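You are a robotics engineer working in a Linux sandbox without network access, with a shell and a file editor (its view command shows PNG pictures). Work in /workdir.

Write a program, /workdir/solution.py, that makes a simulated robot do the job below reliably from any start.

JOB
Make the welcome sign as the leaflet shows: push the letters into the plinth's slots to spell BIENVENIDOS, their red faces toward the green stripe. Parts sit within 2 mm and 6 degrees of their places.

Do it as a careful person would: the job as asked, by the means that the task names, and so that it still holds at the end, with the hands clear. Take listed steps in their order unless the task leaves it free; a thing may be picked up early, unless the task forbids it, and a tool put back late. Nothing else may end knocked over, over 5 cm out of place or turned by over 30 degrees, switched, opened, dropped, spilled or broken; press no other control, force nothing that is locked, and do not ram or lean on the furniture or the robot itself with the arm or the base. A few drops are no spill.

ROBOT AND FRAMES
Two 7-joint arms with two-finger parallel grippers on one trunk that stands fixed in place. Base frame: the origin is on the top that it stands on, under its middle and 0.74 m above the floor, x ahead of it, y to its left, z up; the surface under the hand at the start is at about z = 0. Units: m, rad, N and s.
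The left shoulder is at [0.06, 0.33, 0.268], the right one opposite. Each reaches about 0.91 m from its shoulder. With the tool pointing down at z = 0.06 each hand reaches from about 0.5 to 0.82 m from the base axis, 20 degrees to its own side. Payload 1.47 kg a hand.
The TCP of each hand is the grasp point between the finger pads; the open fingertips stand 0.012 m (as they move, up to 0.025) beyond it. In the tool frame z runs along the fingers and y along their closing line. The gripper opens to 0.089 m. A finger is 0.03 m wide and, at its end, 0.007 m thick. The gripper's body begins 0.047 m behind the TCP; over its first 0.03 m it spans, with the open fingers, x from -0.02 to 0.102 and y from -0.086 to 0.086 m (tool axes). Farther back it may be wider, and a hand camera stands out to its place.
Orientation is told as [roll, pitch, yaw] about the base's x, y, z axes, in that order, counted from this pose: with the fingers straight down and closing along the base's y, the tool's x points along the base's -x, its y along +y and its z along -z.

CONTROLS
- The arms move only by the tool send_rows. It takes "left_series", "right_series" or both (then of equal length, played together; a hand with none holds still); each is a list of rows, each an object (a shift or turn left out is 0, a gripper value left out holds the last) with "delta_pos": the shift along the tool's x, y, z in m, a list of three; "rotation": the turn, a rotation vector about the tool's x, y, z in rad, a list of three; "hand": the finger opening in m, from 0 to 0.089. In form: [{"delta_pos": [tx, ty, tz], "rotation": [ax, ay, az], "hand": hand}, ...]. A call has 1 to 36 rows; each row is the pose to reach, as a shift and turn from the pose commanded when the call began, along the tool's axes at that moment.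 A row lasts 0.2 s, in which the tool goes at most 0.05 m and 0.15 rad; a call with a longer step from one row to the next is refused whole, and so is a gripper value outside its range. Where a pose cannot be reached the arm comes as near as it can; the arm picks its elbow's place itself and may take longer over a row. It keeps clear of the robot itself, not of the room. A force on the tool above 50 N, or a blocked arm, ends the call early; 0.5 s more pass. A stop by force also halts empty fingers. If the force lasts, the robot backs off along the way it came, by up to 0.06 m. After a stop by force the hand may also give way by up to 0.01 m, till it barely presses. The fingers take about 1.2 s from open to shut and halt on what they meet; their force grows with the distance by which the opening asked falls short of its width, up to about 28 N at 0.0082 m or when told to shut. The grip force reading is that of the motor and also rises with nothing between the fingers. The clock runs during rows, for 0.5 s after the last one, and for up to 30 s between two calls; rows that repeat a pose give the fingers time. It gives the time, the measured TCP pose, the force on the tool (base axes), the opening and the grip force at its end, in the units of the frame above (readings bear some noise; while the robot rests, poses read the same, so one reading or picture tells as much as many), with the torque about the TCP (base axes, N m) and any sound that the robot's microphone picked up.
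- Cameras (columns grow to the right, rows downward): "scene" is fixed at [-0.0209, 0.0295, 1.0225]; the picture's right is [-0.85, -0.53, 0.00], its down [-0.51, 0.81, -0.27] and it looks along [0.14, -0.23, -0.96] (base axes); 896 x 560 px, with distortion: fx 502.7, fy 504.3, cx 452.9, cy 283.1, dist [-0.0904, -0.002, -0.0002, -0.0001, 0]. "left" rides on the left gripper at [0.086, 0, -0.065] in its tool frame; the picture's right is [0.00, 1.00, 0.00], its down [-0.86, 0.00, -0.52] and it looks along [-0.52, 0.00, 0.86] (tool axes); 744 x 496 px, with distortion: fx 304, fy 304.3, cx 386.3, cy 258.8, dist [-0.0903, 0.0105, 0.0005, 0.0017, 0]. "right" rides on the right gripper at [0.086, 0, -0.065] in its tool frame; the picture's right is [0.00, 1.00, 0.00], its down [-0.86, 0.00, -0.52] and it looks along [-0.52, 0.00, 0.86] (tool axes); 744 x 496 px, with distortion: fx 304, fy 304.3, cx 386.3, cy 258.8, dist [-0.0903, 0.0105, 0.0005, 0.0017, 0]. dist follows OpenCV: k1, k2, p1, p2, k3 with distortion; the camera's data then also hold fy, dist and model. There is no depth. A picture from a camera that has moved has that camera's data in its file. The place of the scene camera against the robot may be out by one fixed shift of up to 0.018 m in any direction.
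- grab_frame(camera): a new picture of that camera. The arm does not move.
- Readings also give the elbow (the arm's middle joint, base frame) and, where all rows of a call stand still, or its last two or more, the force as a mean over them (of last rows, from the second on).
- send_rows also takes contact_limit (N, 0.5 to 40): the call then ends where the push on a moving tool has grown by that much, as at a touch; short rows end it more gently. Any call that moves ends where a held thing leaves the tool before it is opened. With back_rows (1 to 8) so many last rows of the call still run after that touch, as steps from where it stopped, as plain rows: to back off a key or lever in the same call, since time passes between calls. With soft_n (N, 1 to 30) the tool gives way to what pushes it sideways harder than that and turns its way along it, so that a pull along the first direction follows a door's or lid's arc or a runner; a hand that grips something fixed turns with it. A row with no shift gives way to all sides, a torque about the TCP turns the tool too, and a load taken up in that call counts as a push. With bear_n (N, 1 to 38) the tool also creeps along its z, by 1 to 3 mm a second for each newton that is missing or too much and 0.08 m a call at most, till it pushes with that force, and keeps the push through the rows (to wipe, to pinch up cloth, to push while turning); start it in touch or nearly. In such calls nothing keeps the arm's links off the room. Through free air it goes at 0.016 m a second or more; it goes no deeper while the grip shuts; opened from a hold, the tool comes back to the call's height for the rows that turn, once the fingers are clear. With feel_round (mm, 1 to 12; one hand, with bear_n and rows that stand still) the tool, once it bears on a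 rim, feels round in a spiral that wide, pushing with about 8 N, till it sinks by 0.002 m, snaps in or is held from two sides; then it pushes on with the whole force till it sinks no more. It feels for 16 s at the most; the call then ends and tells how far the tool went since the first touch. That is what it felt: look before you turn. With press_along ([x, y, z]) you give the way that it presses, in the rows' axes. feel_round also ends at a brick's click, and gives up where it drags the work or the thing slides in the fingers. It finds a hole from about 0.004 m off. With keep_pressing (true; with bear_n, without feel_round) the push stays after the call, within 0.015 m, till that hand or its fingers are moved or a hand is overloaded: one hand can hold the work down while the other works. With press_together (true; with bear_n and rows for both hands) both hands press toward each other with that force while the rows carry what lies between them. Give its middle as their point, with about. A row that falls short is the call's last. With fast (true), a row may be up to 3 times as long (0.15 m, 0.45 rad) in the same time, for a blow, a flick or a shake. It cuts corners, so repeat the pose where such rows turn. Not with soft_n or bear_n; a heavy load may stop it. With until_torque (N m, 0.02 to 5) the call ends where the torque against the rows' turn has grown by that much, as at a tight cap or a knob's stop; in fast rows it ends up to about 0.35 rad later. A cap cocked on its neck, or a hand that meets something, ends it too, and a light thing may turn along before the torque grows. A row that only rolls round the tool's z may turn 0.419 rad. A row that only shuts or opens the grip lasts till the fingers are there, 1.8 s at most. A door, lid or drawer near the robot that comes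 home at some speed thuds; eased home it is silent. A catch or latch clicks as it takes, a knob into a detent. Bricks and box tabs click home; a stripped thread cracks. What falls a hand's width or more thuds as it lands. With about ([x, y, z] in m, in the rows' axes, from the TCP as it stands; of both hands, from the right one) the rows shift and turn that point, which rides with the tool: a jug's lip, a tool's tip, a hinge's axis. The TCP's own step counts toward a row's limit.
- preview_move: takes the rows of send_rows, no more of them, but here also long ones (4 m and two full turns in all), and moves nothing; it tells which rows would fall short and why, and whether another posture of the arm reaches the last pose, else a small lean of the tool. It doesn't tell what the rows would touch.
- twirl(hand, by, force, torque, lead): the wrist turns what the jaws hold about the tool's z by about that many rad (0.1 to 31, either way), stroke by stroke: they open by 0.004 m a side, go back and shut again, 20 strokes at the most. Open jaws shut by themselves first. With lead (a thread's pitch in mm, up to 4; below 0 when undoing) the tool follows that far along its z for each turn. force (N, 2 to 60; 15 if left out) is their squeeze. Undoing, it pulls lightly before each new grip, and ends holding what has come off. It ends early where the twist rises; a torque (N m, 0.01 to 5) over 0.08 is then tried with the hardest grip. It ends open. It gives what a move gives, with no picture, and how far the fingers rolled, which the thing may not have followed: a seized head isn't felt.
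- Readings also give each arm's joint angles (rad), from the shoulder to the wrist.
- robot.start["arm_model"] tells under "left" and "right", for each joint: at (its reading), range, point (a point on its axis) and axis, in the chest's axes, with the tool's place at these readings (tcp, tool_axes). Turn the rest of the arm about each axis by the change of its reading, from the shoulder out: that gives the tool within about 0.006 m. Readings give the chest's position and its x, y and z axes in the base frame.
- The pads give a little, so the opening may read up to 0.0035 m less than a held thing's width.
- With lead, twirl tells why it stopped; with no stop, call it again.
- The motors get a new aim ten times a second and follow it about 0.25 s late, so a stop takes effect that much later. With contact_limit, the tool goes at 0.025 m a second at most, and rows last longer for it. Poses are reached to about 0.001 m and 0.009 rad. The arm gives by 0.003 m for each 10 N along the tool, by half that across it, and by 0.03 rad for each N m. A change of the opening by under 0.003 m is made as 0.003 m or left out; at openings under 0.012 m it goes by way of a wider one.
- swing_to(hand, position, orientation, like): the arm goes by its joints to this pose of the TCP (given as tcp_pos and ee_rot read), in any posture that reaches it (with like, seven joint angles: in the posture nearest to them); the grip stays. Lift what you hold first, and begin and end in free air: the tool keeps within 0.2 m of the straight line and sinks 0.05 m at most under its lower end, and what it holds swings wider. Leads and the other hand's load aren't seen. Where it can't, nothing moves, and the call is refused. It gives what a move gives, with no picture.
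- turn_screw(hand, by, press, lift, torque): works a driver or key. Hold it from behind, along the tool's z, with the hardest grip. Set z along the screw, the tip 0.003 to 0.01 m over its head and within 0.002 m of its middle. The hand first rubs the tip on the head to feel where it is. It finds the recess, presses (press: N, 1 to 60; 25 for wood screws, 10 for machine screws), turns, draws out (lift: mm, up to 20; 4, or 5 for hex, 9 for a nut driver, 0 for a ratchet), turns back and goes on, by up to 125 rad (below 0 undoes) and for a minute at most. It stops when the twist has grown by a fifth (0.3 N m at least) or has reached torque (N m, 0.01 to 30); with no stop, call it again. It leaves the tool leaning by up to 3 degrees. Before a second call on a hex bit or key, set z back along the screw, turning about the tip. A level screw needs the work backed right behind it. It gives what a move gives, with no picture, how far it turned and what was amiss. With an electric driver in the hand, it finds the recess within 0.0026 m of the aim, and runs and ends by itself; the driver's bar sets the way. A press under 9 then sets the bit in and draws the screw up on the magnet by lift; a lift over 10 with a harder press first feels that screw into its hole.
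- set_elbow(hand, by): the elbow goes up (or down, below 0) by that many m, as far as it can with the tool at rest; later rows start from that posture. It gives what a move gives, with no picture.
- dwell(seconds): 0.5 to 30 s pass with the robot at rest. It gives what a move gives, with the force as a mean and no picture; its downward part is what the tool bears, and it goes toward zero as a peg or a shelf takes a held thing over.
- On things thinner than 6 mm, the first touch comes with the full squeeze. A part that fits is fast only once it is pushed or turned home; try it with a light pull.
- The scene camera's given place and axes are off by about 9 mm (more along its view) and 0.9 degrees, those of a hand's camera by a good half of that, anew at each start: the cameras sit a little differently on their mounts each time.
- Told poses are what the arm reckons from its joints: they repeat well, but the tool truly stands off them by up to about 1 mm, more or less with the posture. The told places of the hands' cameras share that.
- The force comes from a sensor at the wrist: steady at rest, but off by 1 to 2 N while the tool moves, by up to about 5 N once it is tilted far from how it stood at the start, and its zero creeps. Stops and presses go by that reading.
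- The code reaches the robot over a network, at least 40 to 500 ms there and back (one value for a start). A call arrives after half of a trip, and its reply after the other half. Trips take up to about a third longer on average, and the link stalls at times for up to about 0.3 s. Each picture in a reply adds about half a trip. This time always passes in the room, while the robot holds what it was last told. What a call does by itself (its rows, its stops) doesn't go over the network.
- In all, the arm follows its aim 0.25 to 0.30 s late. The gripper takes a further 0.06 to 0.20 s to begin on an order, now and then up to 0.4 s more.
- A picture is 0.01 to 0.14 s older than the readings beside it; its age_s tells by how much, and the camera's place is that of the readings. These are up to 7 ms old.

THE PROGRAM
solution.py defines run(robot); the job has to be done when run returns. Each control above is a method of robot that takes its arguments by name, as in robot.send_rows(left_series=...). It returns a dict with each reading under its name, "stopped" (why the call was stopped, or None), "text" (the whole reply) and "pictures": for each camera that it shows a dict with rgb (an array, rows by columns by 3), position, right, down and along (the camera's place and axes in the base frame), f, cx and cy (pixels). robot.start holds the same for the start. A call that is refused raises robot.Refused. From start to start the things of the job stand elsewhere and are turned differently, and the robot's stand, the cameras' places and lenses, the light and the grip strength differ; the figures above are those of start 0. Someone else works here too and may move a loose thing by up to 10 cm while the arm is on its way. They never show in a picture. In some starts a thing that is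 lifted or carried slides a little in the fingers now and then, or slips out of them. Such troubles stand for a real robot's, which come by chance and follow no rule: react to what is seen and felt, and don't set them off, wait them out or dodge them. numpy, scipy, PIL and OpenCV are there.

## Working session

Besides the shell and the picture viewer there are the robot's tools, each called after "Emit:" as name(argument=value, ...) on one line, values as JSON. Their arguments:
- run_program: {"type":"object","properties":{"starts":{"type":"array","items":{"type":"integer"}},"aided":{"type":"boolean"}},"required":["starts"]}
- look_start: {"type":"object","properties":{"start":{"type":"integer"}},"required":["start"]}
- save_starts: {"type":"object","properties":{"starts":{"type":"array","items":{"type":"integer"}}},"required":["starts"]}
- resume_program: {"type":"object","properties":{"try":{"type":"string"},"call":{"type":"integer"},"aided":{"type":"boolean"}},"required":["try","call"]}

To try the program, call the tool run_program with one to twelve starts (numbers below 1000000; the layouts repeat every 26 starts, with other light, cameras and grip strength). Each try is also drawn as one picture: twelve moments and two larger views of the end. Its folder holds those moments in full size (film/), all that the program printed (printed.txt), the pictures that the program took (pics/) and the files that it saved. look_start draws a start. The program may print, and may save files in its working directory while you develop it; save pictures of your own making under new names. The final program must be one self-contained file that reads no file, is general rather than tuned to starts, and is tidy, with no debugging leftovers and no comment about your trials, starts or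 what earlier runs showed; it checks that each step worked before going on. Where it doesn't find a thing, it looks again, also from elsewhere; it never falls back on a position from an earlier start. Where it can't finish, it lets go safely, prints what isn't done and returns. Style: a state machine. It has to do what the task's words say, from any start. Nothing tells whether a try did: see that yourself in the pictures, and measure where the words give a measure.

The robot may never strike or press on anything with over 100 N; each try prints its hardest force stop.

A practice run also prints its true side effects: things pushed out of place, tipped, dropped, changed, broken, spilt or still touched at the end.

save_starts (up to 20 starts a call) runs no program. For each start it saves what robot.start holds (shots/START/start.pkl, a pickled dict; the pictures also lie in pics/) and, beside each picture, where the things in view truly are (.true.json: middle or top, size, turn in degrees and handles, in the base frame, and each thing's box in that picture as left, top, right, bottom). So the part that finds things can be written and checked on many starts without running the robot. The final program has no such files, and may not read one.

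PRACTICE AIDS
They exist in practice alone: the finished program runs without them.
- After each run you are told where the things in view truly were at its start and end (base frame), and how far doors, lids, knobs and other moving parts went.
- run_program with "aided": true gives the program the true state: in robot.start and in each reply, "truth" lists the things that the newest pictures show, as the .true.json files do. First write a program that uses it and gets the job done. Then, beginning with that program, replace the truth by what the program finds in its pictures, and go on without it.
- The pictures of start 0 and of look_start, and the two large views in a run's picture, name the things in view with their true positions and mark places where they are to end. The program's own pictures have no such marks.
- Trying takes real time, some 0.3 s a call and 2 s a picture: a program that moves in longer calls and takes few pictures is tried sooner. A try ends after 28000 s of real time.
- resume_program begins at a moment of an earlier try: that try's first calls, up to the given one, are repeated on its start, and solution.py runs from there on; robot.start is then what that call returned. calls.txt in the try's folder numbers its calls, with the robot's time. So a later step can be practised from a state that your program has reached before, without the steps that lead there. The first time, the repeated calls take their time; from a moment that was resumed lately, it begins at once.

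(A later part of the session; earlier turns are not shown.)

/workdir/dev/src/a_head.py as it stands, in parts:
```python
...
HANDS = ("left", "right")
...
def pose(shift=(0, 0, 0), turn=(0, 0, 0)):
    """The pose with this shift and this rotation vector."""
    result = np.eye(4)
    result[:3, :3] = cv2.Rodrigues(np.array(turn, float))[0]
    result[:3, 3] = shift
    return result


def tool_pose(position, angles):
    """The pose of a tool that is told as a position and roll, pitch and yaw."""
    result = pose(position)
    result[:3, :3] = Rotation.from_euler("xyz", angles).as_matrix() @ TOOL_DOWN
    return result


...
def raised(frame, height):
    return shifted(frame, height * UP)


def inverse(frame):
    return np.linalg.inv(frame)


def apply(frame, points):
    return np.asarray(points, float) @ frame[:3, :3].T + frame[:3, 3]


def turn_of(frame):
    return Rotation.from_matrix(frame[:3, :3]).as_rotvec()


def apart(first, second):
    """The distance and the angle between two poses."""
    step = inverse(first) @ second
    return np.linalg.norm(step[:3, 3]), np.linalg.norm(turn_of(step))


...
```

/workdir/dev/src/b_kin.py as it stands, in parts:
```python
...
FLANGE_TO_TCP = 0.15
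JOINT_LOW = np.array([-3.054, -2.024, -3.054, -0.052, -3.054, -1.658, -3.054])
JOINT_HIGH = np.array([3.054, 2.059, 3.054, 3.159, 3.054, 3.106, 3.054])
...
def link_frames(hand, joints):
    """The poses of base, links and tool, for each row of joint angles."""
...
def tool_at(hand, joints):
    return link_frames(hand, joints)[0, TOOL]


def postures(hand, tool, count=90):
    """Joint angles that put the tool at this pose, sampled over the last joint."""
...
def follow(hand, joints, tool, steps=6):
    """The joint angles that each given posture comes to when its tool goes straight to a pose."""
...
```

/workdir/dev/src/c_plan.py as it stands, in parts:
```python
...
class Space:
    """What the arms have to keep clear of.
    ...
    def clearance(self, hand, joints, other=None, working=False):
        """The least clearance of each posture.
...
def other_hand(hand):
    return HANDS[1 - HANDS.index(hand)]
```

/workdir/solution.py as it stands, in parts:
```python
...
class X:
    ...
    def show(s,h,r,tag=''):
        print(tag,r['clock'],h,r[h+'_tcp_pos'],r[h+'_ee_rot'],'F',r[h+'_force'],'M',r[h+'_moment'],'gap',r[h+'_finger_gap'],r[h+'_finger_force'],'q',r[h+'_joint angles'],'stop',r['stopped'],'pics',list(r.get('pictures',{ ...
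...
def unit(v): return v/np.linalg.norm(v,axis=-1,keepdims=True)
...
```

```bash
cd /workdir; sed -i 's/JOINT_LOW = np.array(\[-3.054, -2.024, -3.054, -0.052,/JOINT_LOW = np.array([-3.054, -2.024, -3.054, 0.45,/' dev/src/b_kin.py; cat > /tmp/t.py <<'E'
import time,json,os
exec(''.join(open(f'dev/src/{f}').read() for f in('a_head.py','b_kin.py','c_plan.py')))
np.set_printoptions(precision=2,suppress=True,linewidth=200)
S=Space();rng=np.random.default_rng(0)
SX=np.array([-186.7,-153.3,-121.4,-81.6,-38.6,1.9,41.5,76.3,109.5,148.9,187.8])/1000
def grasp(lean):
    return pose((0,0,0.053),(0,np.radians(lean),0))@np.diag([1.,-1,-1,1])
def sc(hand,T):
    Q=postures(hand,T);Q=Q[abs(Q[:,2])<1.7]
    if not len(Q):return -1
    c=S.clearance(hand,Q,working=True);H=follow(hand,Q,raised(T,0.10));c=np.minimum(c,S.clearance(hand,H))
    c[abs(link_frames(hand,H)[:,8]-raised(T,0.10)).max(axis=(1,2))>1e-3]=-1
    return c.max()
LE=(-25,-17,-9,0,9,17)
for s in (2,3,4,6,7,8,12,13,15,17,18,24):
    t=json.load(open(f'shots/{s}/pics/000_scene.true.json'))['things']
    P=pose(np.array(t[0]['centre'])*[1,1,2],(0,0,np.radians(t[0]['yaw'])));S.easel_foot=max(0.26,apply(P,[(a,b,0) for a in(-.2225,.2225) for b in(-.045,.045)])[:,0].max())
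    out=[]
    for k,ch in enumerate('bienvenidos'):
        o=[]
        for L in t:
            if L['name']!='red letter '+ch:continue
            T0=pose(L['centre'][:2]+[0.022],(0,0,-np.pi/2));T1=P@pose((SX[k],0,0));r=[]
            for hand in HANDS:
                for l in LE:
                    c=sc(hand,T0@grasp(l))
                    if c>-0.01:c=min(c,sc(hand,T1@grasp(l)))
                    r.append((min(c,0.025)-abs(l)*0.0004,c,hand[0],l))
            b=max(r);o.append('%s%d:%.0f'%(b[2],b[3],b[1]*1000))
        out.append(ch.upper()+' '+'/'.join(o))
    print(s,t[0]['centre'][:2],t[0]['yaw'],' '.join(out))
E
time python3 /tmp/t.py
```

```text
2 [0.301, -0.275] 91.0 B r0:8 I r0:8/r0:8 E r0:8/r0:8 N r0:8/r0:8 V r0:8 E l0:8/r0:8 N r0:8/l0:8 I l0:8/r0:8 D r0:8 O l0:8 S r0:8
3 [0.26, -0.15] 81.0 B r0:8 I l0:8/r0:8 E l0:8/r0:8 N r0:8/l0:8 V r0:8 E l0:8/r0:8 N r0:8/l0:8 I l0:8/r0:8 D r0:8 O l0:8 S r0:8
4 [0.233, -0.121] 108.0 B r0:8 I l0:8/r0:8 E l0:8/r0:8 N r0:8/l0:8 V r0:8 E l0:8/r0:8 N r0:8/l0:8 I l0:8/r0:8 D r0:8 O l0:8 S r0:8
6 [0.222, -0.182] -93.0 B r0:8 I l0:8/r0:8 E l0:8/r0:8 N r0:8/l0:8 V r0:8 E l0:8/r0:8 N r0:8/l0:8 I l0:8/r0:8 D r0:8 O l0:8 S r0:8
7 [0.233, -0.206] -78.0 B r0:8 I l0:8/r0:8 E l0:8/r0:8 N r0:8/l0:8 V r0:8 E l0:8/r0:8 N r0:8/l0:8 I l0:8/r0:8 D r0:8 O r0:8 S r0:8
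8 [0.216, -0.208] 93.0 B r0:8 I r0:8/r0:8 E l0:8/r0:8 N r0:8/l0:8 V r0:8 E l0:8/r0:8 N r0:8/l0:8 I l0:8/r0:8 D r0:8 O l0:8 S r0:8
12 [0.202, -0.181] -81.0 B r0:8 I l0:8/r0:8 E l0:8/r0:8 N r0:8/l0:8 V r0:8 E l0:8/r0:8 N r0:8/l0:8 I l0:8/r0:8 D r0:8 O l0:8 S r0:8
13 [0.203, -0.192] -86.0 B r0:8 I l0:8/r0:8 E l0:8/r0:8 N r0:8/l0:8 V r0:8 E l0:8/r0:8 N r0:8/l0:8 I l0:8/r0:8 D r0:8 O l0:8 S r0:8
15 [0.206, -0.207] 89.0 B r0:8 I r0:8/r0:8 E l0:8/r0:8 N r0:8/l0:8 V r0:8 E l0:8/r0:8 N r0:8/l0:8 I l0:8/r0:8 D r0:8 O l0:8 S r0:8
17 [0.221, -0.197] -90.0 B r0:8 I l0:8/r0:8 E l0:8/r0:8 N r0:8/l0:8 V r0:8 E l0:8/r0:8 N r0:8/l0:8 I l0:8/r0:8 D r0:8 O l0:8 S r0:8
18 [0.194, -0.206] -92.0 B r0:8 I r0:8/r0:8 E l0:8/r0:8 N r0:8/r0:8 V l0:7 E l0:8/r0:8 N r0:8/r0:8 I r0:8/r0:8 D r0:6 O r0:6 S r0:8
24 [0.21, -0.197] -94.0 B r0:8 I l0:8/r0:8 E l0:8/r0:8 N r0:8/l0:8 V r0:8 E l0:8/r0:8 N r0:8/l0:8 I l0:8/r0:8 D r0:8 O r0:8 S r0:8
real	0m21.276s
user	0m20.432s
sys	0m0.897s
```

```bash
cd /workdir/dev/src; cat > d_vision.py <<'E'
# ---------------------------------------------------------------------------------------------
# Pictures and edge fitting
# ---------------------------------------------------------------------------------------------

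class Picture:
    """One camera picture, balanced to a white bench, with the camera's geometry.

    mount is the camera's true pose against its told one.
    """

    def __init__(self, data, mount=np.eye(4)):
        axes = np.column_stack((data["right"], data["down"], data["along"]))
        self.told = pose(data["position"], Rotation.from_matrix(axes).as_rotvec())
        self.mount = mount
        self.focal = np.array([data["f"], data.get("fy", data["f"])])
        self.centre = np.array([data["cx"], data["cy"]])
        self.distortion = np.array(data.get("dist", np.zeros(5)), float)
        rgb = np.asarray(data["rgb"], np.float32)
        self.size = np.array(rgb.shape[1::-1])
        some = rgb[::6, ::6].reshape(-1, 3)
        bright = some[(some[:, 2] >= np.percentile(some[:, 2], 80)) & (some.max(axis=1) < 253)]
        self.rgb = rgb / np.maximum(np.median(bright if len(bright) else some, axis=0), 1)

    @property
    def frame(self):
        return self.told @ self.mount

    def pixels(self, points):
        """Where points, given in the camera's frame, show in the picture; far outside if they do not."""
        depth = np.maximum(points[..., 2], 1e-3)
        x, y = points[..., 0] / depth, points[..., 1] / depth
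        square = np.minimum(x * x + y * y, 3.0)
        k1, k2, p1, p2, k3 = self.distortion
        scale = 1 + square * (k1 + square * (k2 + square * k3))
        inside = square < 3.0
        u = x * scale + inside * (2 * p1 * x * y + p2 * (square + 2 * x * x))
        v = y * scale + inside * (2 * p2 * x * y + p1 * (square + 2 * y * y))
        return np.clip(np.stack((u, v), axis=-1) * self.focal + self.centre, -2e4, 2e4)

    def project(self, points):
        return self.pixels(apply(inverse(self.frame), points))

    def shows(self, pixels, border=2):
        return ((pixels > border) & (pixels < self.size - 1 - border)).all(axis=-1)

    def rays(self, pixels):
        """The directions, in the base frame, in which these pixels look."""
        matrix = np.array([[self.focal[0], 0, self.centre[0]], [0, self.focal[1], self.centre[1]], [0, 0, 1]])
        flat = cv2.undistortPoints(np.array(pixels, float).reshape(-1, 1, 2), matrix, self.distortion)[:, 0]
        return unit(np.column_stack((flat, np.ones(len(flat)))) @ self.frame[:3, :3].T)

    def on_level(self, pixels, height):
        """The points at this height that the pixels show."""
        rays, eye = self.rays(pixels), self.frame[:3, 3]
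        return eye + rays * ((height - eye[2]) / np.minimum(rays[:, 2], -1e-3))[:, None]

    def colours(self, pixels):
        """The colours at these pixels; black outside of the picture."""
        flat = pixels.reshape(-1, 2).astype(np.float32)
        padded = np.vstack((flat, np.zeros((-len(flat) % 256, 2), np.float32))).reshape(-1, 256, 2)
        found = cv2.remap(self.rgb, padded, None, cv2.INTER_LINEAR).reshape(-1, 3)
        return found[:len(flat)].reshape(*pixels.shape[:-1], 3)

    def colours_at(self, points):
        return self.colours(self.project(points))


def is_tan(rgb):
    r, g, b = np.moveaxis(rgb, -1, 0)
    return (r > 0.22) & (g > 0.66 * r) & (g < 0.98 * r) & (b < 0.68 * r)


def is_green(rgb):
    r, g, b = np.moveaxis(rgb, -1, 0)
    return (g > 1.2 * r + 0.02) & (g > 1.1 * b)


def redness(rgb):
    """About 0 for grey, tan and dark brown, about 1 for the letters' red."""
    r, g, b = np.moveaxis(rgb, -1, 0)
    return (r - 1.3 * g) / (0.55 * r + 0.03)


def is_red(rgb):
    return (redness(rgb) > 0.5) & (rgb[..., 0] > 0.12)


# Points on a thing's edges, in its own frame: where they are, the way along the edge, the way across
# it from the marked side to the other, and the weights of red, green and blue that fall across it.
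Edges = namedtuple("Edges", "points along across weights")
RED_CHANNEL = (1, 0, 0)
WARMTH = (1, 0, -1)


def line_edges(corners, weights, spacing, trim=0.001):
    """Edges along a counter-clockwise outline in the plane z = 0, marked on its inside."""
    corners = np.array(corners, float)
    points, along = [], []
    for start, end in zip(corners, np.roll(corners, -1, axis=0)):
        length = np.linalg.norm(end - start) - 2 * trim
        count = int(np.ceil(length / spacing))
        for share in (np.arange(count) + 0.5) / max(count, 1):
            points.append((*(start + unit(end - start) * (trim + share * length)), 0))
            along.append((*unit(end - start), 0))
    return Edges(np.array(points), np.array(along), np.cross(along, UP), np.tile(weights, (len(points), 1)))


def join_edges(parts):
    return Edges(*(np.concatenate(columns) for columns in zip(*parts)))


def rectangle(x, y, length, width):
    return [(x + a * length / 2, y + b * width / 2) for a, b in ((-1, -1), (1, -1), (1, 1), (-1, 1))]


Matches = namedtuple("Matches", "points pixels normals")


def match_edges(picture, seen_from, edges, reach, marked):
    """Finds a thing's edges within reach pixels of where they are expected.

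    seen_from is the thing's pose in the camera's frame; marked tells the colour on the marked side.
    """
    pixels, ahead, outside = (picture.pixels(apply(seen_from, edges.points + 1e-4 * way))
                              for way in (0, edges.along, edges.across))
    tangents = unit(ahead - pixels)
    normals = tangents[:, ::-1] * (1, -1)
    normals *= np.sign(dot(normals, outside - pixels))[:, None]
    keep = picture.shows(pixels, reach + 4)
    if not keep.any():
        return Matches(np.zeros((0, 3)), np.zeros((0, 2)), np.zeros((0, 2)))
    pixels, tangents, normals = pixels[keep], tangents[keep], normals[keep]
    offsets = np.arange(-reach - 3, reach + 3.01, 0.5)
    lines = pixels[:, None] + offsets[:, None] * normals[:, None]
    profiles = sum(picture.colours(lines + side * tangents[:, None]) for side in (-0.8, 0, 0.8)) / 3
    values = dot(profiles, edges.weights[keep][:, None])
    falls = cv2.GaussianBlur(values[:, :-2] - values[:, 2:], (7, 1), 1.2)
    rows = np.arange(len(falls))
    favoured = falls * (1 - 0.4 * (offsets[1:-1] / (reach + 1)) ** 2)
    peak = favoured[:, 5:-5].argmax(axis=1) + 5
    peak = peak + (falls[rows, peak + 1] > falls[rows, peak]) - (falls[rows, peak - 1] > falls[rows, peak])
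    before, top, after = (falls[rows, peak + step] for step in (-1, 0, 1))
    shift = offsets[peak + 1] + 0.25 * (before - after) / np.minimum(before - 2 * top + after, -1e-9)
    good = (top >= before) & (top >= after) & (top > 0.02) & marked(profiles[rows, peak - 3])
    return Matches(edges.points[keep][good], (pixels + shift[:, None] * normals)[good], normals[good])


def misses(picture, seen_from, matches):
    return dot(picture.pixels(apply(seen_from, matches.points)) - matches.pixels, matches.normals)


Sighting = namedtuple("Sighting", "picture edges marked")


def fit(sightings, poses_for, spreads, reaches):
    """The unknowns that best lay the edges of each sighting onto its picture.

    poses_for(unknowns) gives the pose of each sighted thing in its camera's frame.  The unknowns are
    expected within their spreads of zero.  Also returns the edge points that agree, for each sighting.
    """
    spreads = np.array(spreads, float)
    scaled = np.zeros(len(spreads))
    for reach in reaches:
        matched = [match_edges(s.picture, seen_from, s.edges, reach, s.marked)
                   for s, seen_from in zip(sightings, poses_for(scaled * spreads))]

        def errors(values):
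            return np.concatenate([misses(s.picture, seen_from, matches) for s, seen_from, matches
                                   in zip(sightings, poses_for(values * spreads), matched)])

        now = errors(scaled)
        slopes = np.column_stack([(errors(scaled + step) - now) / 1e-3 for step in 1e-3 * np.eye(len(scaled))])
        for width in np.geomspace(reach, max(reach / 5, 0.5), 6):
            weights = 1 / (1 + (now / width) ** 2) ** 2
            normal = slopes.T @ (weights[:, None] * slopes) + np.eye(len(scaled))
            scaled = scaled - np.linalg.solve(normal, slopes.T @ (weights * now) + scaled)
            now = errors(scaled)
    agreeing = [matches.points[abs(misses(s.picture, seen_from, matches)) < 0.8]
                for s, seen_from, matches in zip(sightings, poses_for(scaled * spreads), matched)]
    return scaled * spreads, agreeing


def nudge(values):
    return pose(values[:3], values[3:6])


def slid(frame, values):
    """The frame, shifted along its x and y and turned about its z."""
    return frame @ pose((values[0], values[1], 0), (0, 0, values[2]))


E
cat > e_plinth.py <<'E'
# ---------------------------------------------------------------------------------------------
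# The plinth.  Its frame lies in the middle of its top, x in reading direction, y away from the stripe.
# ---------------------------------------------------------------------------------------------

WORD = "BIENVENIDOS"
PLINTH_LENGTH, PLINTH_WIDTH, PLINTH_HEIGHT = 0.4446, 0.09, 0.038
SLOT_X = np.array([-186.7, -153.3, -121.4, -81.6, -38.6, 1.9, 41.5, 76.3, 109.5, 148.9, 187.8]) / 1000
SLOT_LENGTH, SLOT_WIDTH = 0.0142, 0.0092
STRIPE_Y, STRIPE_LENGTH, STRIPE_WIDTH = -0.034, 0.4046, 0.006
ARM_ERROR = (0.0005,) * 3 + (0.0012,) * 3
MOUNT_ERROR = (0.006,) * 3 + (0.012,) * 3


def plinth_edges(filled=0):
    """The edges on the plinth's top, without the first slots if these are filled."""
    outline = line_edges(rectangle(0, 0, PLINTH_LENGTH, PLINTH_WIDTH), WARMTH, 0.005, 0.008)
    stripe = rectangle(0, STRIPE_Y, STRIPE_LENGTH, STRIPE_WIDTH)
    slots = [rectangle(x, 0, SLOT_LENGTH, SLOT_WIDTH) for x in SLOT_X[filled:]]
    return join_edges([outline, line_edges(stripe[::-1], RED_CHANNEL, 0.005, 0.0015)]
                      + [line_edges(slot[::-1], RED_CHANNEL, 0.0025, 0.0015) for slot in slots])


def plinth_likeness(pictures, plinths, filled):
    """How well the pictures bear out each of these poses of the plinth, and how much of it they show."""
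    run = np.arange(-0.2, 0.201, 0.008)
    lengthwise = [(x, y) for x in np.linspace(-0.219, 0.219, 56) for y in (-0.022, 0.02, 0.04)]
    between = [(x + side * 0.011, 0) for x in SLOT_X[filled:] for side in (-1, 1)]
    beyond = [(x, y) for x in (-0.226, 0.226) for y in np.linspace(-0.04, 0.04, 9)]
    holes = [(x + side * 0.004, 0) for x in SLOT_X[filled:] for side in (-1, 1)]
    groups = ((lengthwise + between, is_tan, 1), ([(x, STRIPE_Y) for x in run], is_green, 3),
              (beyond, is_tan, -3), ([(x, -0.05) for x in run], is_tan, -1))
    total = np.zeros(len(plinths))
    for picture in pictures:
        def colours(flat):
            points = np.column_stack((np.reshape(flat, (-1, 2)), np.zeros((len(flat), 1)), np.ones(len(flat))))
            return picture.colours_at(np.einsum("nij,kj->nki", plinths[:, :3], points))

        for flat, test, weight in groups:
            total += weight * test(colours(flat)).sum(axis=1)
        if holes:
            rims = colours(between)
            total += 3 * (is_tan(rims) & (colours(holes)[..., 0] < 0.75 * rims[..., 0])).sum(axis=1)
    return total


def guess_plinth(pictures, filled=0):
    """The plinth's pose to within a few mm, from its green stripe; None if the pictures do not show it."""
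    step = 0.002
    grid = np.stack(np.meshgrid(np.arange(0, 0.6, step), np.arange(-0.75, 0.55, step), [PLINTH_HEIGHT],
                                indexing="ij"), axis=-1)[:, :, 0]
    guesses = []
    for picture in pictures:
        green = is_green(picture.colours_at(grid)).astype(np.uint8)
        count, labels = cv2.connectedComponents(cv2.dilate(green, np.ones((3, 3))))
        sizes = np.bincount(labels[green > 0], minlength=count)
        for label in np.argsort(-sizes)[:5]:
            points = grid[(labels == label) & (green > 0)]
            if len(points) < 40:
                continue
            middle = points.mean(axis=0)
            spread, axes = np.linalg.svd(points - middle, full_matrices=False)[1:]
            if spread[1] / np.sqrt(len(points)) > 0.004 or spread[0] < 4 * spread[1]:
                continue
            for sense in (1, -1):
                line = pose(middle, np.arctan2(sense * axes[0, 1], sense * axes[0, 0]) * UP)
                guesses += [line @ pose((x, -STRIPE_Y, 0)) for x in np.arange(-0.2, 0.2, step)]
    if not guesses:
        return None
    scores = plinth_likeness(pictures, np.array(guesses), filled)
    return guesses[scores.argmax()] if scores.max() > 120 else None


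def fit_plinth(picture, plinth, filled, reaches=(6, 3, 2), camera_error=ARM_ERROR):
    """The plinth's pose as this picture shows it, and the points of its edges that bear that out."""
    def poses_for(values):
        return [inverse(picture.frame @ nudge(values[3:])) @ slid(plinth, values)]

    sighting = Sighting(picture, plinth_edges(filled), is_tan)
    values, (agreeing,) = fit([sighting], poses_for, (0.02, 0.02, 0.05) + camera_error, reaches)
    return picture.frame @ poses_for(values)[0], agreeing


def calibrate(pictures, plinth, filled):
    """A hand camera's mount and the plinth's pose, from pictures of the plinth taken from several sides."""
    def poses_for(values):
        placed = raised(slid(plinth, values), values[3])
        return [inverse(picture.told @ nudge(values[4:]) @ nudge(values[10 + 6 * k:])) @ placed
                for k, picture in enumerate(pictures)]

    sightings = [Sighting(picture, plinth_edges(filled), is_tan) for picture in pictures]
    spreads = (0.02, 0.02, 0.05, 0.001) + MOUNT_ERROR + ARM_ERROR * len(pictures)
    values, agreeing = fit(sightings, poses_for, spreads, (14, 10, 6, 3, 2))
    return nudge(values[4:]), raised(slid(plinth, values), values[3]), agreeing, values


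E
cat > g_arm.py <<'E'
# ---------------------------------------------------------------------------------------------
# Moving the arms
# ---------------------------------------------------------------------------------------------

ROW_SHIFT, ROW_TURN, MOST_ROWS = 0.03, 0.12, 36


class Blocked(Exception):
    """An arm did not get to where it was sent."""


class Cell:
    """The robot with its newest readings, its two arms and the space they share."""

    def __init__(self, robot):
        self.robot = robot
        self.readings = dict(robot.start)
        self.space = Space()
        self.rng = np.random.default_rng(0)
        self.arms = {hand: Arm(self, hand) for hand in HANDS}

    def call(self, control, **arguments):
        try:
            reply = getattr(self.robot, control)(**arguments)
        except self.robot.Refused as refusal:
            raise Blocked(f"{control} was refused: {refusal}") from None
        self.readings.update(reply)
        return reply

    def scene(self):
        return Picture(self.call("grab_frame", camera="scene")["pictures"]["scene"])


class Arm:
    def __init__(self, cell, hand):
        self.cell = cell
        self.hand = hand
        self.mount = np.eye(4)
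        self.aim = self.tool

    def reading(self, name):
        return np.array(self.cell.readings[f"{self.hand}_{name}"], float)

    @property
    def tool(self):
        return tool_pose(self.reading("tcp_pos"), self.reading("ee_rot"))

    @property
    def joints(self):
        return self.reading("joint angles")

    @property
    def gap(self):
        return float(self.reading("finger_gap"))

    @property
    def other(self):
        return self.cell.arms[other_hand(self.hand)]

    def look(self):
        return Picture(self.cell.call("grab_frame", camera=self.hand)["pictures"][self.hand], self.mount)

    def send(self, rows, **options):
        return self.cell.call("send_rows", **{f"{self.hand}_series": rows}, **options)

    def rows_to(self, target, step=ROW_SHIFT):
        move = inverse(self.aim) @ target
        shift, turn = move[:3, 3], turn_of(move)
        count = int(np.clip(np.ceil(max(np.linalg.norm(shift) / step, np.linalg.norm(turn) / ROW_TURN)), 1, MOST_ROWS))
        return [{"delta_pos": (shift * k / count).tolist(), "rotation": (turn * k / count).tolist()}
                for k in range(1, count + 1)]

    def can_go(self, target):
        reply = self.cell.call("preview_move", **{f"{self.hand}_series": self.rows_to(target)})
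        return "fall short" not in reply["text"]

    def go(self, target, step=ROW_SHIFT, **options):
        """Moves the tool straight to a pose.  Returns whether it got there."""
        reply = self.send(self.rows_to(target, step), **options)
        distance, angle = apart(self.tool, target)
        arrived = not reply["stopped"] and distance < 0.004 and angle < 0.04
        self.aim = target if arrived else self.tool
        return arrived

    def grip(self, opening):
        self.send([{"hand": opening}])

    def swing(self, joints):
        target = tool_at(self.hand, joints)
        angles = Rotation.from_matrix(target[:3, :3] @ TOOL_DOWN).as_euler("xyz")
        reply = self.cell.call("swing_to", hand=self.hand, position=target[:3, 3].tolist(),
                               orientation=angles.tolist(), like=joints.tolist())
        arrived = not reply["stopped"] and apart(self.tool, target)[0] < 0.005
        self.aim = target if arrived else self.tool
        return arrived

    def route_to(self, joints):
        return self.cell.space.route(self.hand, self.joints, joints, self.other.joints, self.cell.rng)

    def travel(self, joints):
        """Swings to a posture by a clear way."""
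        route = self.route_to(joints)
        if route is None:
            raise Blocked(f"the {self.hand} arm has no clear way")
        for via in route:
            if not self.swing(via):
                raise Blocked(f"the {self.hand} arm was stopped on its way")

    def ranked(self, candidates, clearances):
        """The postures that are clear, from the best: far from everything and near to the present one."""
        spans = abs(candidates - self.joints)
        merit = np.minimum(clearances, AMPLE) - 0.002 * spans.max(axis=1) - 0.0005 * spans.sum(axis=1)
        order = np.argsort(-merit)
        return candidates[order[clearances[order] > 0]]

    def travel_to(self, tool):
        candidates = postures(self.hand, tool)
        candidates = candidates[abs(candidates[:, 2]) < 1.7]
        found = self.ranked(candidates, self.cell.space.clearance(self.hand, candidates, self.other.joints))
        if not len(found):
            raise Blocked(f"the {self.hand} arm has no clear posture there")
        self.travel(found[0])


E
cat > ../devlog.py <<'E'
import pickle as _pk, time as _tm, traceback as _tb
np.set_printoptions(precision=4, suppress=True, linewidth=220)
_LOG=[];TRUTH={}
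_call=Cell.call
def _logged(self, control, **a):
    t=_tm.process_time()
    try: r=_call(self, control, **a)
    except Blocked as e:
        print('   !!',e);_LOG.append(dict(control=control,args=a,refused=str(e)));raise
    if 'truth' in r: TRUTH['now']=r['truth']
    e=dict(control=control,args=a,reply={k:v for k,v in r.items() if k!='pictures'},tools={h:self.arms[h].tool for h in HANDS},joints={h:self.arms[h].joints for h in HANDS},gaps={h:self.arms[h].gap for h in HANDS},mounts={h:self.arms[h].mount for h in HANDS},n=len(_LOG)+1)
    _LOG.append(e)
    if control=='grab_frame':
        print(f"   #{len(_LOG)} pic {a['camera']}")
    elif control=='preview_move':
        print(f"   #{len(_LOG)} preview {r['text'][:200]}")
    else:
        h=a.get('hand') or ('left' if 'left_series' in a else 'right')
        extra=[l for l in r['text'].split('\n') if not l.startswith(('left_','right_','clock','chest','head','pictures','truth')) and 'joints allow' not in l]
        print(f"   #{len(_LOG)} {r['clock']} {control[:5]} {h[0]} {r[h+'_tcp_pos']} {r[h+'_ee_rot']} F{r[h+'_force']} gap {r[h+'_finger_gap']} {r[h+'_finger_force']} q{np.round(r[h+'_joint angles'],2).tolist()}", {k:v for k,v in a.items() if k in('contact_limit','bear_n','feel_round','soft_n')} or '', r['stopped'] or '', extra or '')
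    return r
Cell.call=_logged
def _save(): _pk.dump(_LOG,open('log.pkl','wb'))
E
cat > ../build.sh <<'E'
#!/bin/bash
# usage: build.sh [extra files...]  -> solution.py
cd /workdir; cat dev/src/*.py "$@" > solution.py; python3 -m py_compile solution.py
E
chmod +x ../build.sh; cat > ../exp1.py <<'E'
def run(robot):
    try: _run(robot)
    except Exception: print(_tb.format_exc())
    _save()
def down(x,y,z,yaw,pitch=0,roll=0): return tool_pose((x,y,z),np.radians([roll,pitch,yaw]))
def _run(robot):
    c=Cell(robot);L,R=c.arms['left'],c.arms['right']
    L.grip(0.03);R.grip(0.03)
    t=L.tool;L.go(raised(t,max(0,0.36-t[2,3])));L.go(down(0.3,0.05,0.33,0))
    L.travel_to(down(0.2,0.1,0.28,0));p1=L.look()
    R.travel_to(down(0.25,-0.5,0.28,0));p2=R.look()
    P=guess_plinth([p1,p2]);print('guess',P)
    t=TRUTH['now'][0];print(t)
    P=pose(np.array(t['centre'])*[1,1,2],(0,0,np.radians(t['yaw'])))
    x,y=P[:2,3]
    def views(A,V):
        for v in V:
            try: A.travel_to(down(*v));A.look()
            except Blocked as e: print('blocked',v,e)
    views(L,[(0.12,0.16,0.24,0),(0.16,0.16,0.21,0,-20),(0.175,0.15,0.2,90)])
    views(R,[(0.10,-0.55,0.24,0),(0.16,-0.55,0.21,0,-20),(0.175,-0.52,0.2,90)])
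    R.travel(np.array([1.7,0.0,-2.6,2.3,2.6,-1.0,0]))
    views(L,[(x,y+0.1,0.2,90),(x+0.03,y+0.1,0.22,0),(x,y+0.05,0.2,-90),(x,y+0.15,0.24,-90,-20),(x,y+0.2,0.24,90,-20),(x-0.02,y+0.1,0.22,180)])
    L.travel_to(down(0.3,0.3,0.3,0))
    views(R,[(x,y+0.1,0.2,90),(x+0.03,y+0.1,0.22,0),(x,y+0.05,0.2,-90),(x,y,0.24,-90,-20),(x,y+0.2,0.24,90,-20),(x-0.02,y+0.1,0.22,180)])
E
../build.sh dev/devlog.py dev/exp1.py
```

```text
(no output)
```

Emit:
run_program(starts=[9,30,44], aided=true)

```text
start 9: the program ran to its end; ended at 79 s after 55 calls; force stops 0; side effects: none; picture: runs/008_start9/film.png
truly, at the start (base frame, m): sign plinth middle [0.226, -0.156, 0.019], turned -89.0 degrees; red letter b middle [0.175, -0.52, 0.043], turned -90.0 degrees; red letter i middle [0.175, 0.21, 0.043], turned -90.0 degrees; red letter e middle [0.235, 0.15, 0.043], turned -90.0 degrees; red letter n middle [0.115, -0.46, 0.043], turned -90.0 degrees; red letter v middle [0.115, 0.21, 0.043], turned -90.0 degrees; red letter e middle [0.235, -0.52, 0.043], turned -90.0 degrees; red letter n middle [0.175, 0.15, 0.043], turned -90.0 degrees; red letter i middle [0.175, -0.46, 0.043], turned -90.0 degrees; red letter d middle [0.115, -0.52, 0.043], turned -90.0 degrees; red letter o middle [0.235, 0.21, 0.043], turned -90.0 degrees; red letter s middle [0.115, 0.15, 0.043], turned -90.0 degrees; leaflet middle [0.497, -0.144, 0.133], turned -94.0 degrees
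truly, at the end (base frame, m): sign plinth middle [0.226, -0.156, 0.019], turned -89.0 degrees; red letter b middle [0.175, -0.52, 0.043], turned -90.0 degrees; red letter i middle [0.175, 0.21, 0.043], turned -90.0 degrees; red letter e middle [0.235, 0.15, 0.043], turned -90.0 degrees; red letter n middle [0.115, -0.46, 0.043], turned -90.0 degrees; red letter v middle [0.115, 0.21, 0.043], turned -90.0 degrees; red letter e middle [0.235, -0.52, 0.043], turned -90.0 degrees; red letter n middle [0.175, 0.15, 0.043], turned -90.0 degrees; red letter i middle [0.175, -0.46, 0.043], turned -90.0 degrees; red letter d middle [0.115, -0.52, 0.043], turned -90.0 degrees; red letter o middle [0.235, 0.21, 0.043], turned -90.0 degrees; red letter s middle [0.115, 0.15, 0.043], turned -90.0 degrees; leaflet middle [0.497, -0.144, 0.133], turned -94.0 degrees; orange key middle [0.113, 0.455, 0.031], turned -90.0 degrees
0.1, 0.0] gap 0.0297 0.0 q[0.74, 0.02, 0.52, 1.6, 1.14, 0.24, -1.55]   
   #31 42.9 swing l [0.2261, -0.1052, 0.2001] [0.0, -0.002, -1.567] F[0.5, 0.7, -0.3] gap 0.0297 0.0 q[0.62, 0.72, 1.02, 1.44, 2.52, -1.32, 0.1]   
   #32 pic left
   #33 45.9 swing l [0.2142, -0.0939, 0.3298] [0.787, -0.464, -2.252] F[0.1, 0.0, -0.1] gap 0.0297 0.0 q[0.58, -0.73, 0.71, 2.64, 0.94, 0.29, 1.66]   
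   #34 47.4 swing l [0.2259, -0.0061, 0.2398] [0.0, -0.349, -1.569] F[-0.2, -0.2, 0.4] gap 0.0297 0.1 q[0.6, -0.6, 0.39, 2.59, 0.54, 0.88, 2.23]   
   #35 pic left
   #36 51.4 swing l [0.2261, 0.0437, 0.2402] [0.0, -0.349, 1.569] F[-0.1, 0.1, 0.1] gap 0.0297 0.1 q[0.82, -0.22, 0.3, 2.21, -0.09, 1.46, -0.44]   
   #37 pic left
   #38 54.2 swing l [0.2055, -0.0562, 0.2202] [-0.004, 0.004, 3.14] F[0.1, 0.2, 0.3] gap 0.0297 0.1 q[0.7, -0.2, 0.48, 2.25, 0.1, 1.07, 1.13]   
   #39 pic left
   #40 57.1 swing l [0.2998, 0.3004, 0.2998] [-0.003, -0.002, 0.003] F[-0.3, 0.0, 0.2] gap 0.0297 0.1 q[-0.74, -1.03, 0.52, 2.48, 0.44, 1.62, 2.71]   
   #41 59.0 swing r [0.3343, -0.2869, 0.2731] [-0.433, 0.272, 0.548] F[0.2, -0.2, -0.1] gap 0.0299 0.1 q[2.31, 0.03, -1.76, 2.07, 2.72, -1.36, 0.08]   
   #42 60.4 swing r [0.2253, -0.0556, 0.2004] [-0.001, 0.002, 1.569] F[0.3, -0.1, 0.0] gap 0.0299 0.0 q[2.82, -0.38, -1.52, 2.11, 2.71, -1.1, -0.06]   
   #43 pic right
   #44 63.2 swing r [0.2562, -0.0559, 0.22] [0.002, 0.004, -0.002] F[-0.1, -0.1, -0.2] gap 0.0299 0.0 q[2.83, -0.45, -1.55, 2.01, 2.66, -1.18, 1.48]   
   #45 pic right
   #46 65.4 swing r [0.3572, 0.1207, 0.3692] [-0.499, -0.869, 1.502] F[-0.4, -0.6, -0.5] gap 0.0299 0.0 q[2.71, -0.45, -1.19, 2.02, 1.75, -0.79, 0.92]   
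   #47 68.8 swing r [0.2262, -0.106, 0.1994] [-0.004, 0.003, -1.571] F[0.1, -0.2, 0.1] gap 0.0299 0.0 q[0.55, -0.7, 0.34, 2.69, 0.24, 1.13, -0.86]   
   #48 pic right
   #49 70.2 swing r [0.2256, -0.1562, 0.2403] [0.003, -0.344, -1.571] F[0.3, -0.1, -0.3] gap 0.0299 0.1 q[0.59, -0.62, 0.34, 2.51, -0.04, 1.48, -0.72]   
   #50 pic right
   #51 73.6 swing r [0.226, 0.0438, 0.24] [0.0, -0.353, 1.573] F[-0.2, -0.1, -0.1] gap 0.0299 0.1 q[2.49, -1.21, -1.07, 2.44, -1.07, 1.25, -2.8]   
   #52 pic right
   #53 76.2 swing r [0.0967, -0.0247, 0.5543] [1.066, -0.143, -0.298] F[-0.3, -0.4, -0.3] gap 0.0299 0.0 q[1.24, -1.18, 0.18, 2.42, -0.03, 0.83, -1.52]   
   #54 79.0 swing r [0.2062, -0.0557, 0.2196] [-0.004, -0.002, -3.142] F[-0.1, 0.0, -0.1] gap 0.0299 0.0 q[-0.25, -1.18, 0.96, 2.49, 0.86, 1.59, 0.27]   
   #55 pic right

start 30: the program ran to its end; ended at 75 s after 53 calls; force stops 0; side effects: none; picture: runs/008_start30/film.png
truly, at the start (base frame, m): sign plinth middle [0.233, -0.121, 0.019], turned 108.0 degrees; red letter b middle [0.175, -0.52, 0.043], turned -90.0 degrees; red letter i middle [0.175, 0.21, 0.043], turned -90.0 degrees; red letter e middle [0.235, 0.15, 0.043], turned -90.0 degrees; red letter n middle [0.115, -0.46, 0.043], turned -90.0 degrees; red letter v middle [0.115, 0.21, 0.043], turned -90.0 degrees; red letter e middle [0.235, -0.52, 0.043], turned -90.0 degrees; red letter n middle [0.175, 0.15, 0.043], turned -90.0 degrees; red letter i middle [0.175, -0.46, 0.043], turned -90.0 degrees; red letter d middle [0.115, -0.52, 0.043], turned -90.0 degrees; red letter o middle [0.235, 0.21, 0.043], turned -90.0 degrees; red letter s middle [0.115, 0.15, 0.043], turned -90.0 degrees; leaflet middle [0.505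, -0.089, 0.133], turned -85.0 degrees
truly, at the end (base frame, m): sign plinth middle [0.233, -0.121, 0.019], turned 108.0 degrees; red letter b middle [0.175, -0.52, 0.043], turned -90.0 degrees; red letter i middle [0.175, 0.21, 0.043], turned -90.0 degrees; red letter e middle [0.235, 0.15, 0.043], turned -90.0 degrees; red letter n middle [0.115, -0.46, 0.043], turned -90.0 degrees; red letter v middle [0.115, 0.21, 0.043], turned -90.0 degrees; red letter e middle [0.235, -0.52, 0.043], turned -90.0 degrees; red letter n middle [0.175, 0.15, 0.043], turned -90.0 degrees; red letter i middle [0.175, -0.46, 0.043], turned -90.0 degrees; red letter d middle [0.115, -0.52, 0.043], turned -90.0 degrees; red letter o middle [0.235, 0.21, 0.043], turned -90.0 degrees; red letter s middle [0.115, 0.15, 0.043], turned -90.0 degrees; leaflet middle [0.505, -0.089, 0.133], turned -85.0 degrees; orange key middle [0.113, 0.455, 0.031], turned -90.0 degrees; end wall middle [0.265, 0.595, 0.075], turned -90.0 degrees; end wall middle [0.22, 0.595, 0.075], turned -90.0 degrees
, 1.22, 1.62, 2.45, -1.31, 0.17]   
   #32 pic left
   #33 43.0 swing l [0.2879, -0.1066, 0.3654] [0.979, -0.534, -2.238] F[1.3, 1.1, 1.6] gap 0.0296 0.0 q[0.57, -0.51, 0.68, 2.52, 1.24, -0.01, 1.31]   
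   #34 45.0 swing l [0.2331, 0.0296, 0.2391] [0.003, -0.351, -1.569] F[-0.1, -0.1, 0.5] gap 0.0296 0.1 q[0.46, -0.72, 0.42, 2.66, 0.62, 0.98, 2.09]   
   #35 pic left
   #36 48.9 swing l [0.2329, 0.0787, 0.2394] [0.004, -0.349, 1.569] F[-0.7, -0.5, 0.6] gap 0.0296 0.1 q[0.55, -0.35, 0.48, 2.3, -0.03, 1.45, -0.58]   
   #37 pic left
   #38 51.0 swing l [0.2136, -0.0209, 0.2197] [-0.003, -0.002, -3.136] F[-0.7, -0.3, 0.3] gap 0.0296 0.1 q[-0.26, -0.87, 1.13, 2.29, 0.78, 1.39, 0.51]   
   #39 pic left
   #40 53.1 swing l [0.3017, 0.2571, 0.2202] [-0.483, -0.592, -0.92] F[0.0, 0.5, 0.8] gap 0.0296 0.1 q[-1.04, -0.76, 0.59, 2.67, 0.89, 1.76, 1.25]   
   #41 54.9 swing l [0.3003, 0.2999, 0.3] [0.004, -0.002, 0.0] F[-0.2, 0.0, 0.1] gap 0.0296 0.1 q[-1.56, -1.56, 0.63, 2.38, 0.78, 2.14, 2.09]   
   #42 57.2 swing r [0.3788, -0.5602, 0.3431] [-1.262, 0.764, 0.382] F[0.0, -0.4, 0.2] gap 0.03 0.1 q[1.79, -0.01, -1.7, 2.48, 1.64, -1.35, 0.1]   
   #43 60.7 swing r [0.269, 0.034, 0.19] [0.085, -0.756, 0.918] F[0.2, 0.1, -0.4] gap 0.03 0.1 q[1.22, -0.35, 0.06, 2.87, 0.86, -0.19, 2.56]   
   #44 62.6 swing r [0.3049, -0.0214, 0.2467] [-0.213, -0.253, 1.4] F[-0.2, 0.4, -0.4] gap 0.03 0.0 q[0.74, -0.51, 0.18, 2.56, 0.02, 0.76, 2.67]   
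   #45 63.7 swing r [0.2325, -0.0213, 0.2003] [-0.002, 0.002, 1.573] F[-0.1, -0.5, -0.1] gap 0.03 0.2 q[0.9, -0.37, 0.15, 2.48, 0.06, 1.02, 2.58]   
   #46 pic right
   #47 70.1 swing r [0.2632, -0.0208, 0.22] [0.003, 0.002, 0.0] F[-0.2, -0.1, -0.3] gap 0.03 0.0 q[0.97, -0.33, 0.02, 2.4, 0.01, 1.07, -2.16]   
   #48 pic right
   #49 72.6 swing r [0.2751, -0.0749, 0.2157] [0.047, 0.002, -1.414] F[-0.3, -0.2, 0.0] gap 0.03 0.0 q[0.74, -0.49, 0.13, 2.54, 0.04, 1.05, -0.88]   
   #50 73.6 swing r [0.2326, -0.0711, 0.2003] [-0.002, 0.004, -1.571] F[-0.1, -0.3, 0.0] gap 0.03 0.1 q[0.84, -0.53, 0.13, 2.61, 0.08, 1.06, -0.66]   
   #51 pic right
   #52 75.0 swing r [0.2325, -0.1211, 0.2394] [0.0, -0.349, -1.569] F[-0.2, -0.3, -0.3] gap 0.03 0.1 q[0.79, -0.46, 0.21, 2.41, -0.1, 1.46, -0.58]   
   #53 pic right
blocked (np.float64(0.233), np.float64(0.07900000000000001), 0.24, 90, -20) the right arm has no clear posture there
blocked (np.float64(0.21300000000000002), np.float64(-0.02099999999999999), 0.22, 180) the right arm has no clear posture there

start 44: the program ran to its end; ended at 83 s after 57 calls; force stops 0; side effects: none; picture: runs/008_start44/film.png
truly, at the start (base frame, m): sign plinth middle [0.194, -0.206, 0.019], turned -92.0 degrees; red letter b middle [0.125, -0.52, 0.043], turned -90.0 degrees; red letter i middle [0.125, 0.21, 0.043], turned -90.0 degrees; red letter e middle [0.185, 0.15, 0.043], turned -90.0 degrees; red letter n middle [0.065, -0.46, 0.043], turned -90.0 degrees; red letter v middle [0.065, 0.21, 0.043], turned -90.0 degrees; red letter e middle [0.185, -0.52, 0.043], turned -90.0 degrees; red letter n middle [0.125, 0.15, 0.043], turned -90.0 degrees; red letter i middle [0.125, -0.46, 0.043], turned -90.0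 degrees; red letter d middle [0.065, -0.52, 0.043], turned -90.0 degrees; red letter o middle [0.185, 0.21, 0.043], turned -90.0 degrees; red letter s middle [0.065, 0.15, 0.043], turned -90.0 degrees; leaflet middle [0.385, -0.054, 0.133], turned -94.0 degrees
truly, at the end (base frame, m): sign plinth middle [0.194, -0.206, 0.019], turned -92.0 degrees; red letter b middle [0.125, -0.52, 0.043], turned -90.0 degrees; red letter i middle [0.125, 0.21, 0.043], turned -90.0 degrees; red letter e middle [0.185, 0.15, 0.043], turned -90.0 degrees; red letter n middle [0.065, -0.46, 0.043], turned -90.0 degrees; red letter v middle [0.065, 0.21, 0.043], turned -90.0 degrees; red letter e middle [0.185, -0.52, 0.043], turned -90.0 degrees; red letter n middle [0.125, 0.15, 0.043], turned -90.0 degrees; red letter i middle [0.125, -0.46, 0.043], turned -90.0 degrees; red letter d middle [0.065, -0.52, 0.043], turned -90.0 degrees; red letter o middle [0.185, 0.21, 0.043], turned -90.0 degrees; red letter s middle [0.065, 0.15, 0.043], turned -90.0 degrees; leaflet middle [0.385, -0.054, 0.133], turned -94.0 degrees; orange key middle [0.107, 0.455, 0.031], turned -90.0 degrees; end wall middle [0.215, 0.595, 0.075], turned -90.0 degrees; orange key middle [0.063, 0.455, 0.031], turned -90.0 degrees
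 [1.307, -0.972, -2.412] F[-1.8, -1.2, -0.5] gap 0.0296 0.1 q[-0.2, 0.01, 1.48, 1.85, -2.1, 0.25, -1.58]   
   #34 48.8 swing l [0.194, -0.0562, 0.2408] [0.002, -0.354, -1.569] F[-0.8, -0.3, -0.6] gap 0.0296 0.0 q[-0.56, -0.18, 1.53, 2.0, -2.66, -0.9, -0.83]   
   #35 pic left
   #36 52.0 swing l [0.3413, -0.1615, 0.3411] [-0.803, -0.607, 0.744] F[-0.4, -0.4, -0.3] gap 0.0296 0.0 q[-0.05, -0.24, 1.2, 2.12, -0.89, 0.63, -0.83]   
   #37 53.9 swing l [0.1938, -0.0058, 0.2397] [0.003, -0.348, 1.571] F[0.8, 0.6, 0.4] gap 0.0296 0.1 q[0.12, -0.21, 1.07, 2.08, 0.05, 1.48, -0.44]   
   #38 pic left
   #39 56.5 swing l [0.1739, -0.1059, 0.2206] [0.0, 0.0, -3.142] F[-0.2, -0.1, 0.0] gap 0.0296 0.1 q[-0.26, -0.54, 1.39, 2.09, 0.56, 1.22, 0.88]   
   #40 pic left
   #41 59.6 swing l [0.3003, 0.3002, 0.3005] [-0.005, 0.0, 0.005] F[-0.1, -0.1, -0.2] gap 0.0296 0.0 q[-0.83, -1.07, 0.55, 2.47, 0.48, 1.66, 2.65]   
   #42 61.6 swing r [0.3381, -0.3227, 0.2462] [-0.18, 0.283, 0.562] F[-0.1, -0.2, -0.2] gap 0.03 0.0 q[1.99, -0.24, -1.55, 2.08, 2.68, -1.37, 0.04]   
   #43 63.1 swing r [0.1942, -0.1056, 0.2005] [-0.005, 0.005, 1.571] F[0.0, 0.0, 0.0] gap 0.03 0.1 q[2.46, -0.5, -1.08, 2.33, 2.65, -1.12, 0.1]   
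   #44 pic right
   #45 65.6 swing r [0.2247, -0.1058, 0.2199] [-0.002, 0.0, 0.0] F[-0.4, -0.2, 0.0] gap 0.03 0.1 q[2.26, -0.33, -1.08, 2.22, 2.81, -1.11, 1.35]   
   #46 pic right
   #47 67.6 swing r [0.3553, 0.085, 0.3657] [0.351, -0.918, 0.672] F[-0.3, -0.3, 0.5] gap 0.03 0.1 q[2.29, -0.51, -0.95, 2.06, 2.12, -0.56, 1.01]   
   #48 69.2 swing r [0.3397, 0.1098, 0.2707] [-0.775, -0.676, 2.333] F[-0.3, -0.5, 0.1] gap 0.03 0.0 q[2.08, -0.37, -0.94, 2.4, 1.52, -0.04, 0.57]   
   #49 72.0 swing r [0.1945, -0.1562, 0.2003] [0.0, 0.004, -1.573] F[-0.2, -0.1, -0.1] gap 0.03 0.0 q[0.48, -1.0, 0.36, 2.83, 0.32, 1.3, -0.98]   
   #50 pic right
   #51 73.4 swing r [0.1944, -0.2062, 0.24] [-0.003, -0.347, -1.568] F[-0.2, 0.2, -0.1] gap 0.03 0.1 q[0.43, -0.91, 0.43, 2.65, 0.07, 1.58, -0.92]   
   #52 pic right
   #53 76.7 swing r [0.1945, -0.0057, 0.24] [0.0, -0.35, 1.578] F[-0.3, -0.3, -0.1] gap 0.03 0.1 q[2.3, -1.25, -0.92, 2.61, -0.97, 1.25, -2.82]   
   #54 pic right
   #55 79.2 swing r [0.2755, -0.0194, 0.485] [-1.016, -0.93, 2.068] F[0.0, -0.6, 0.1] gap 0.03 0.2 q[1.83, -1.29, -0.5, 2.63, -1.38, 0.8, -2.76]   
   #56 83.0 swing r [0.174, -0.1059, 0.2204] [-0.002, 0.0, -3.14] F[0.1, -0.1, 0.0] gap 0.03 0.0 q[-0.01, -0.39, 0.87, 2.31, -2.82, -1.11, -2.48]   
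   #57 pic right
```

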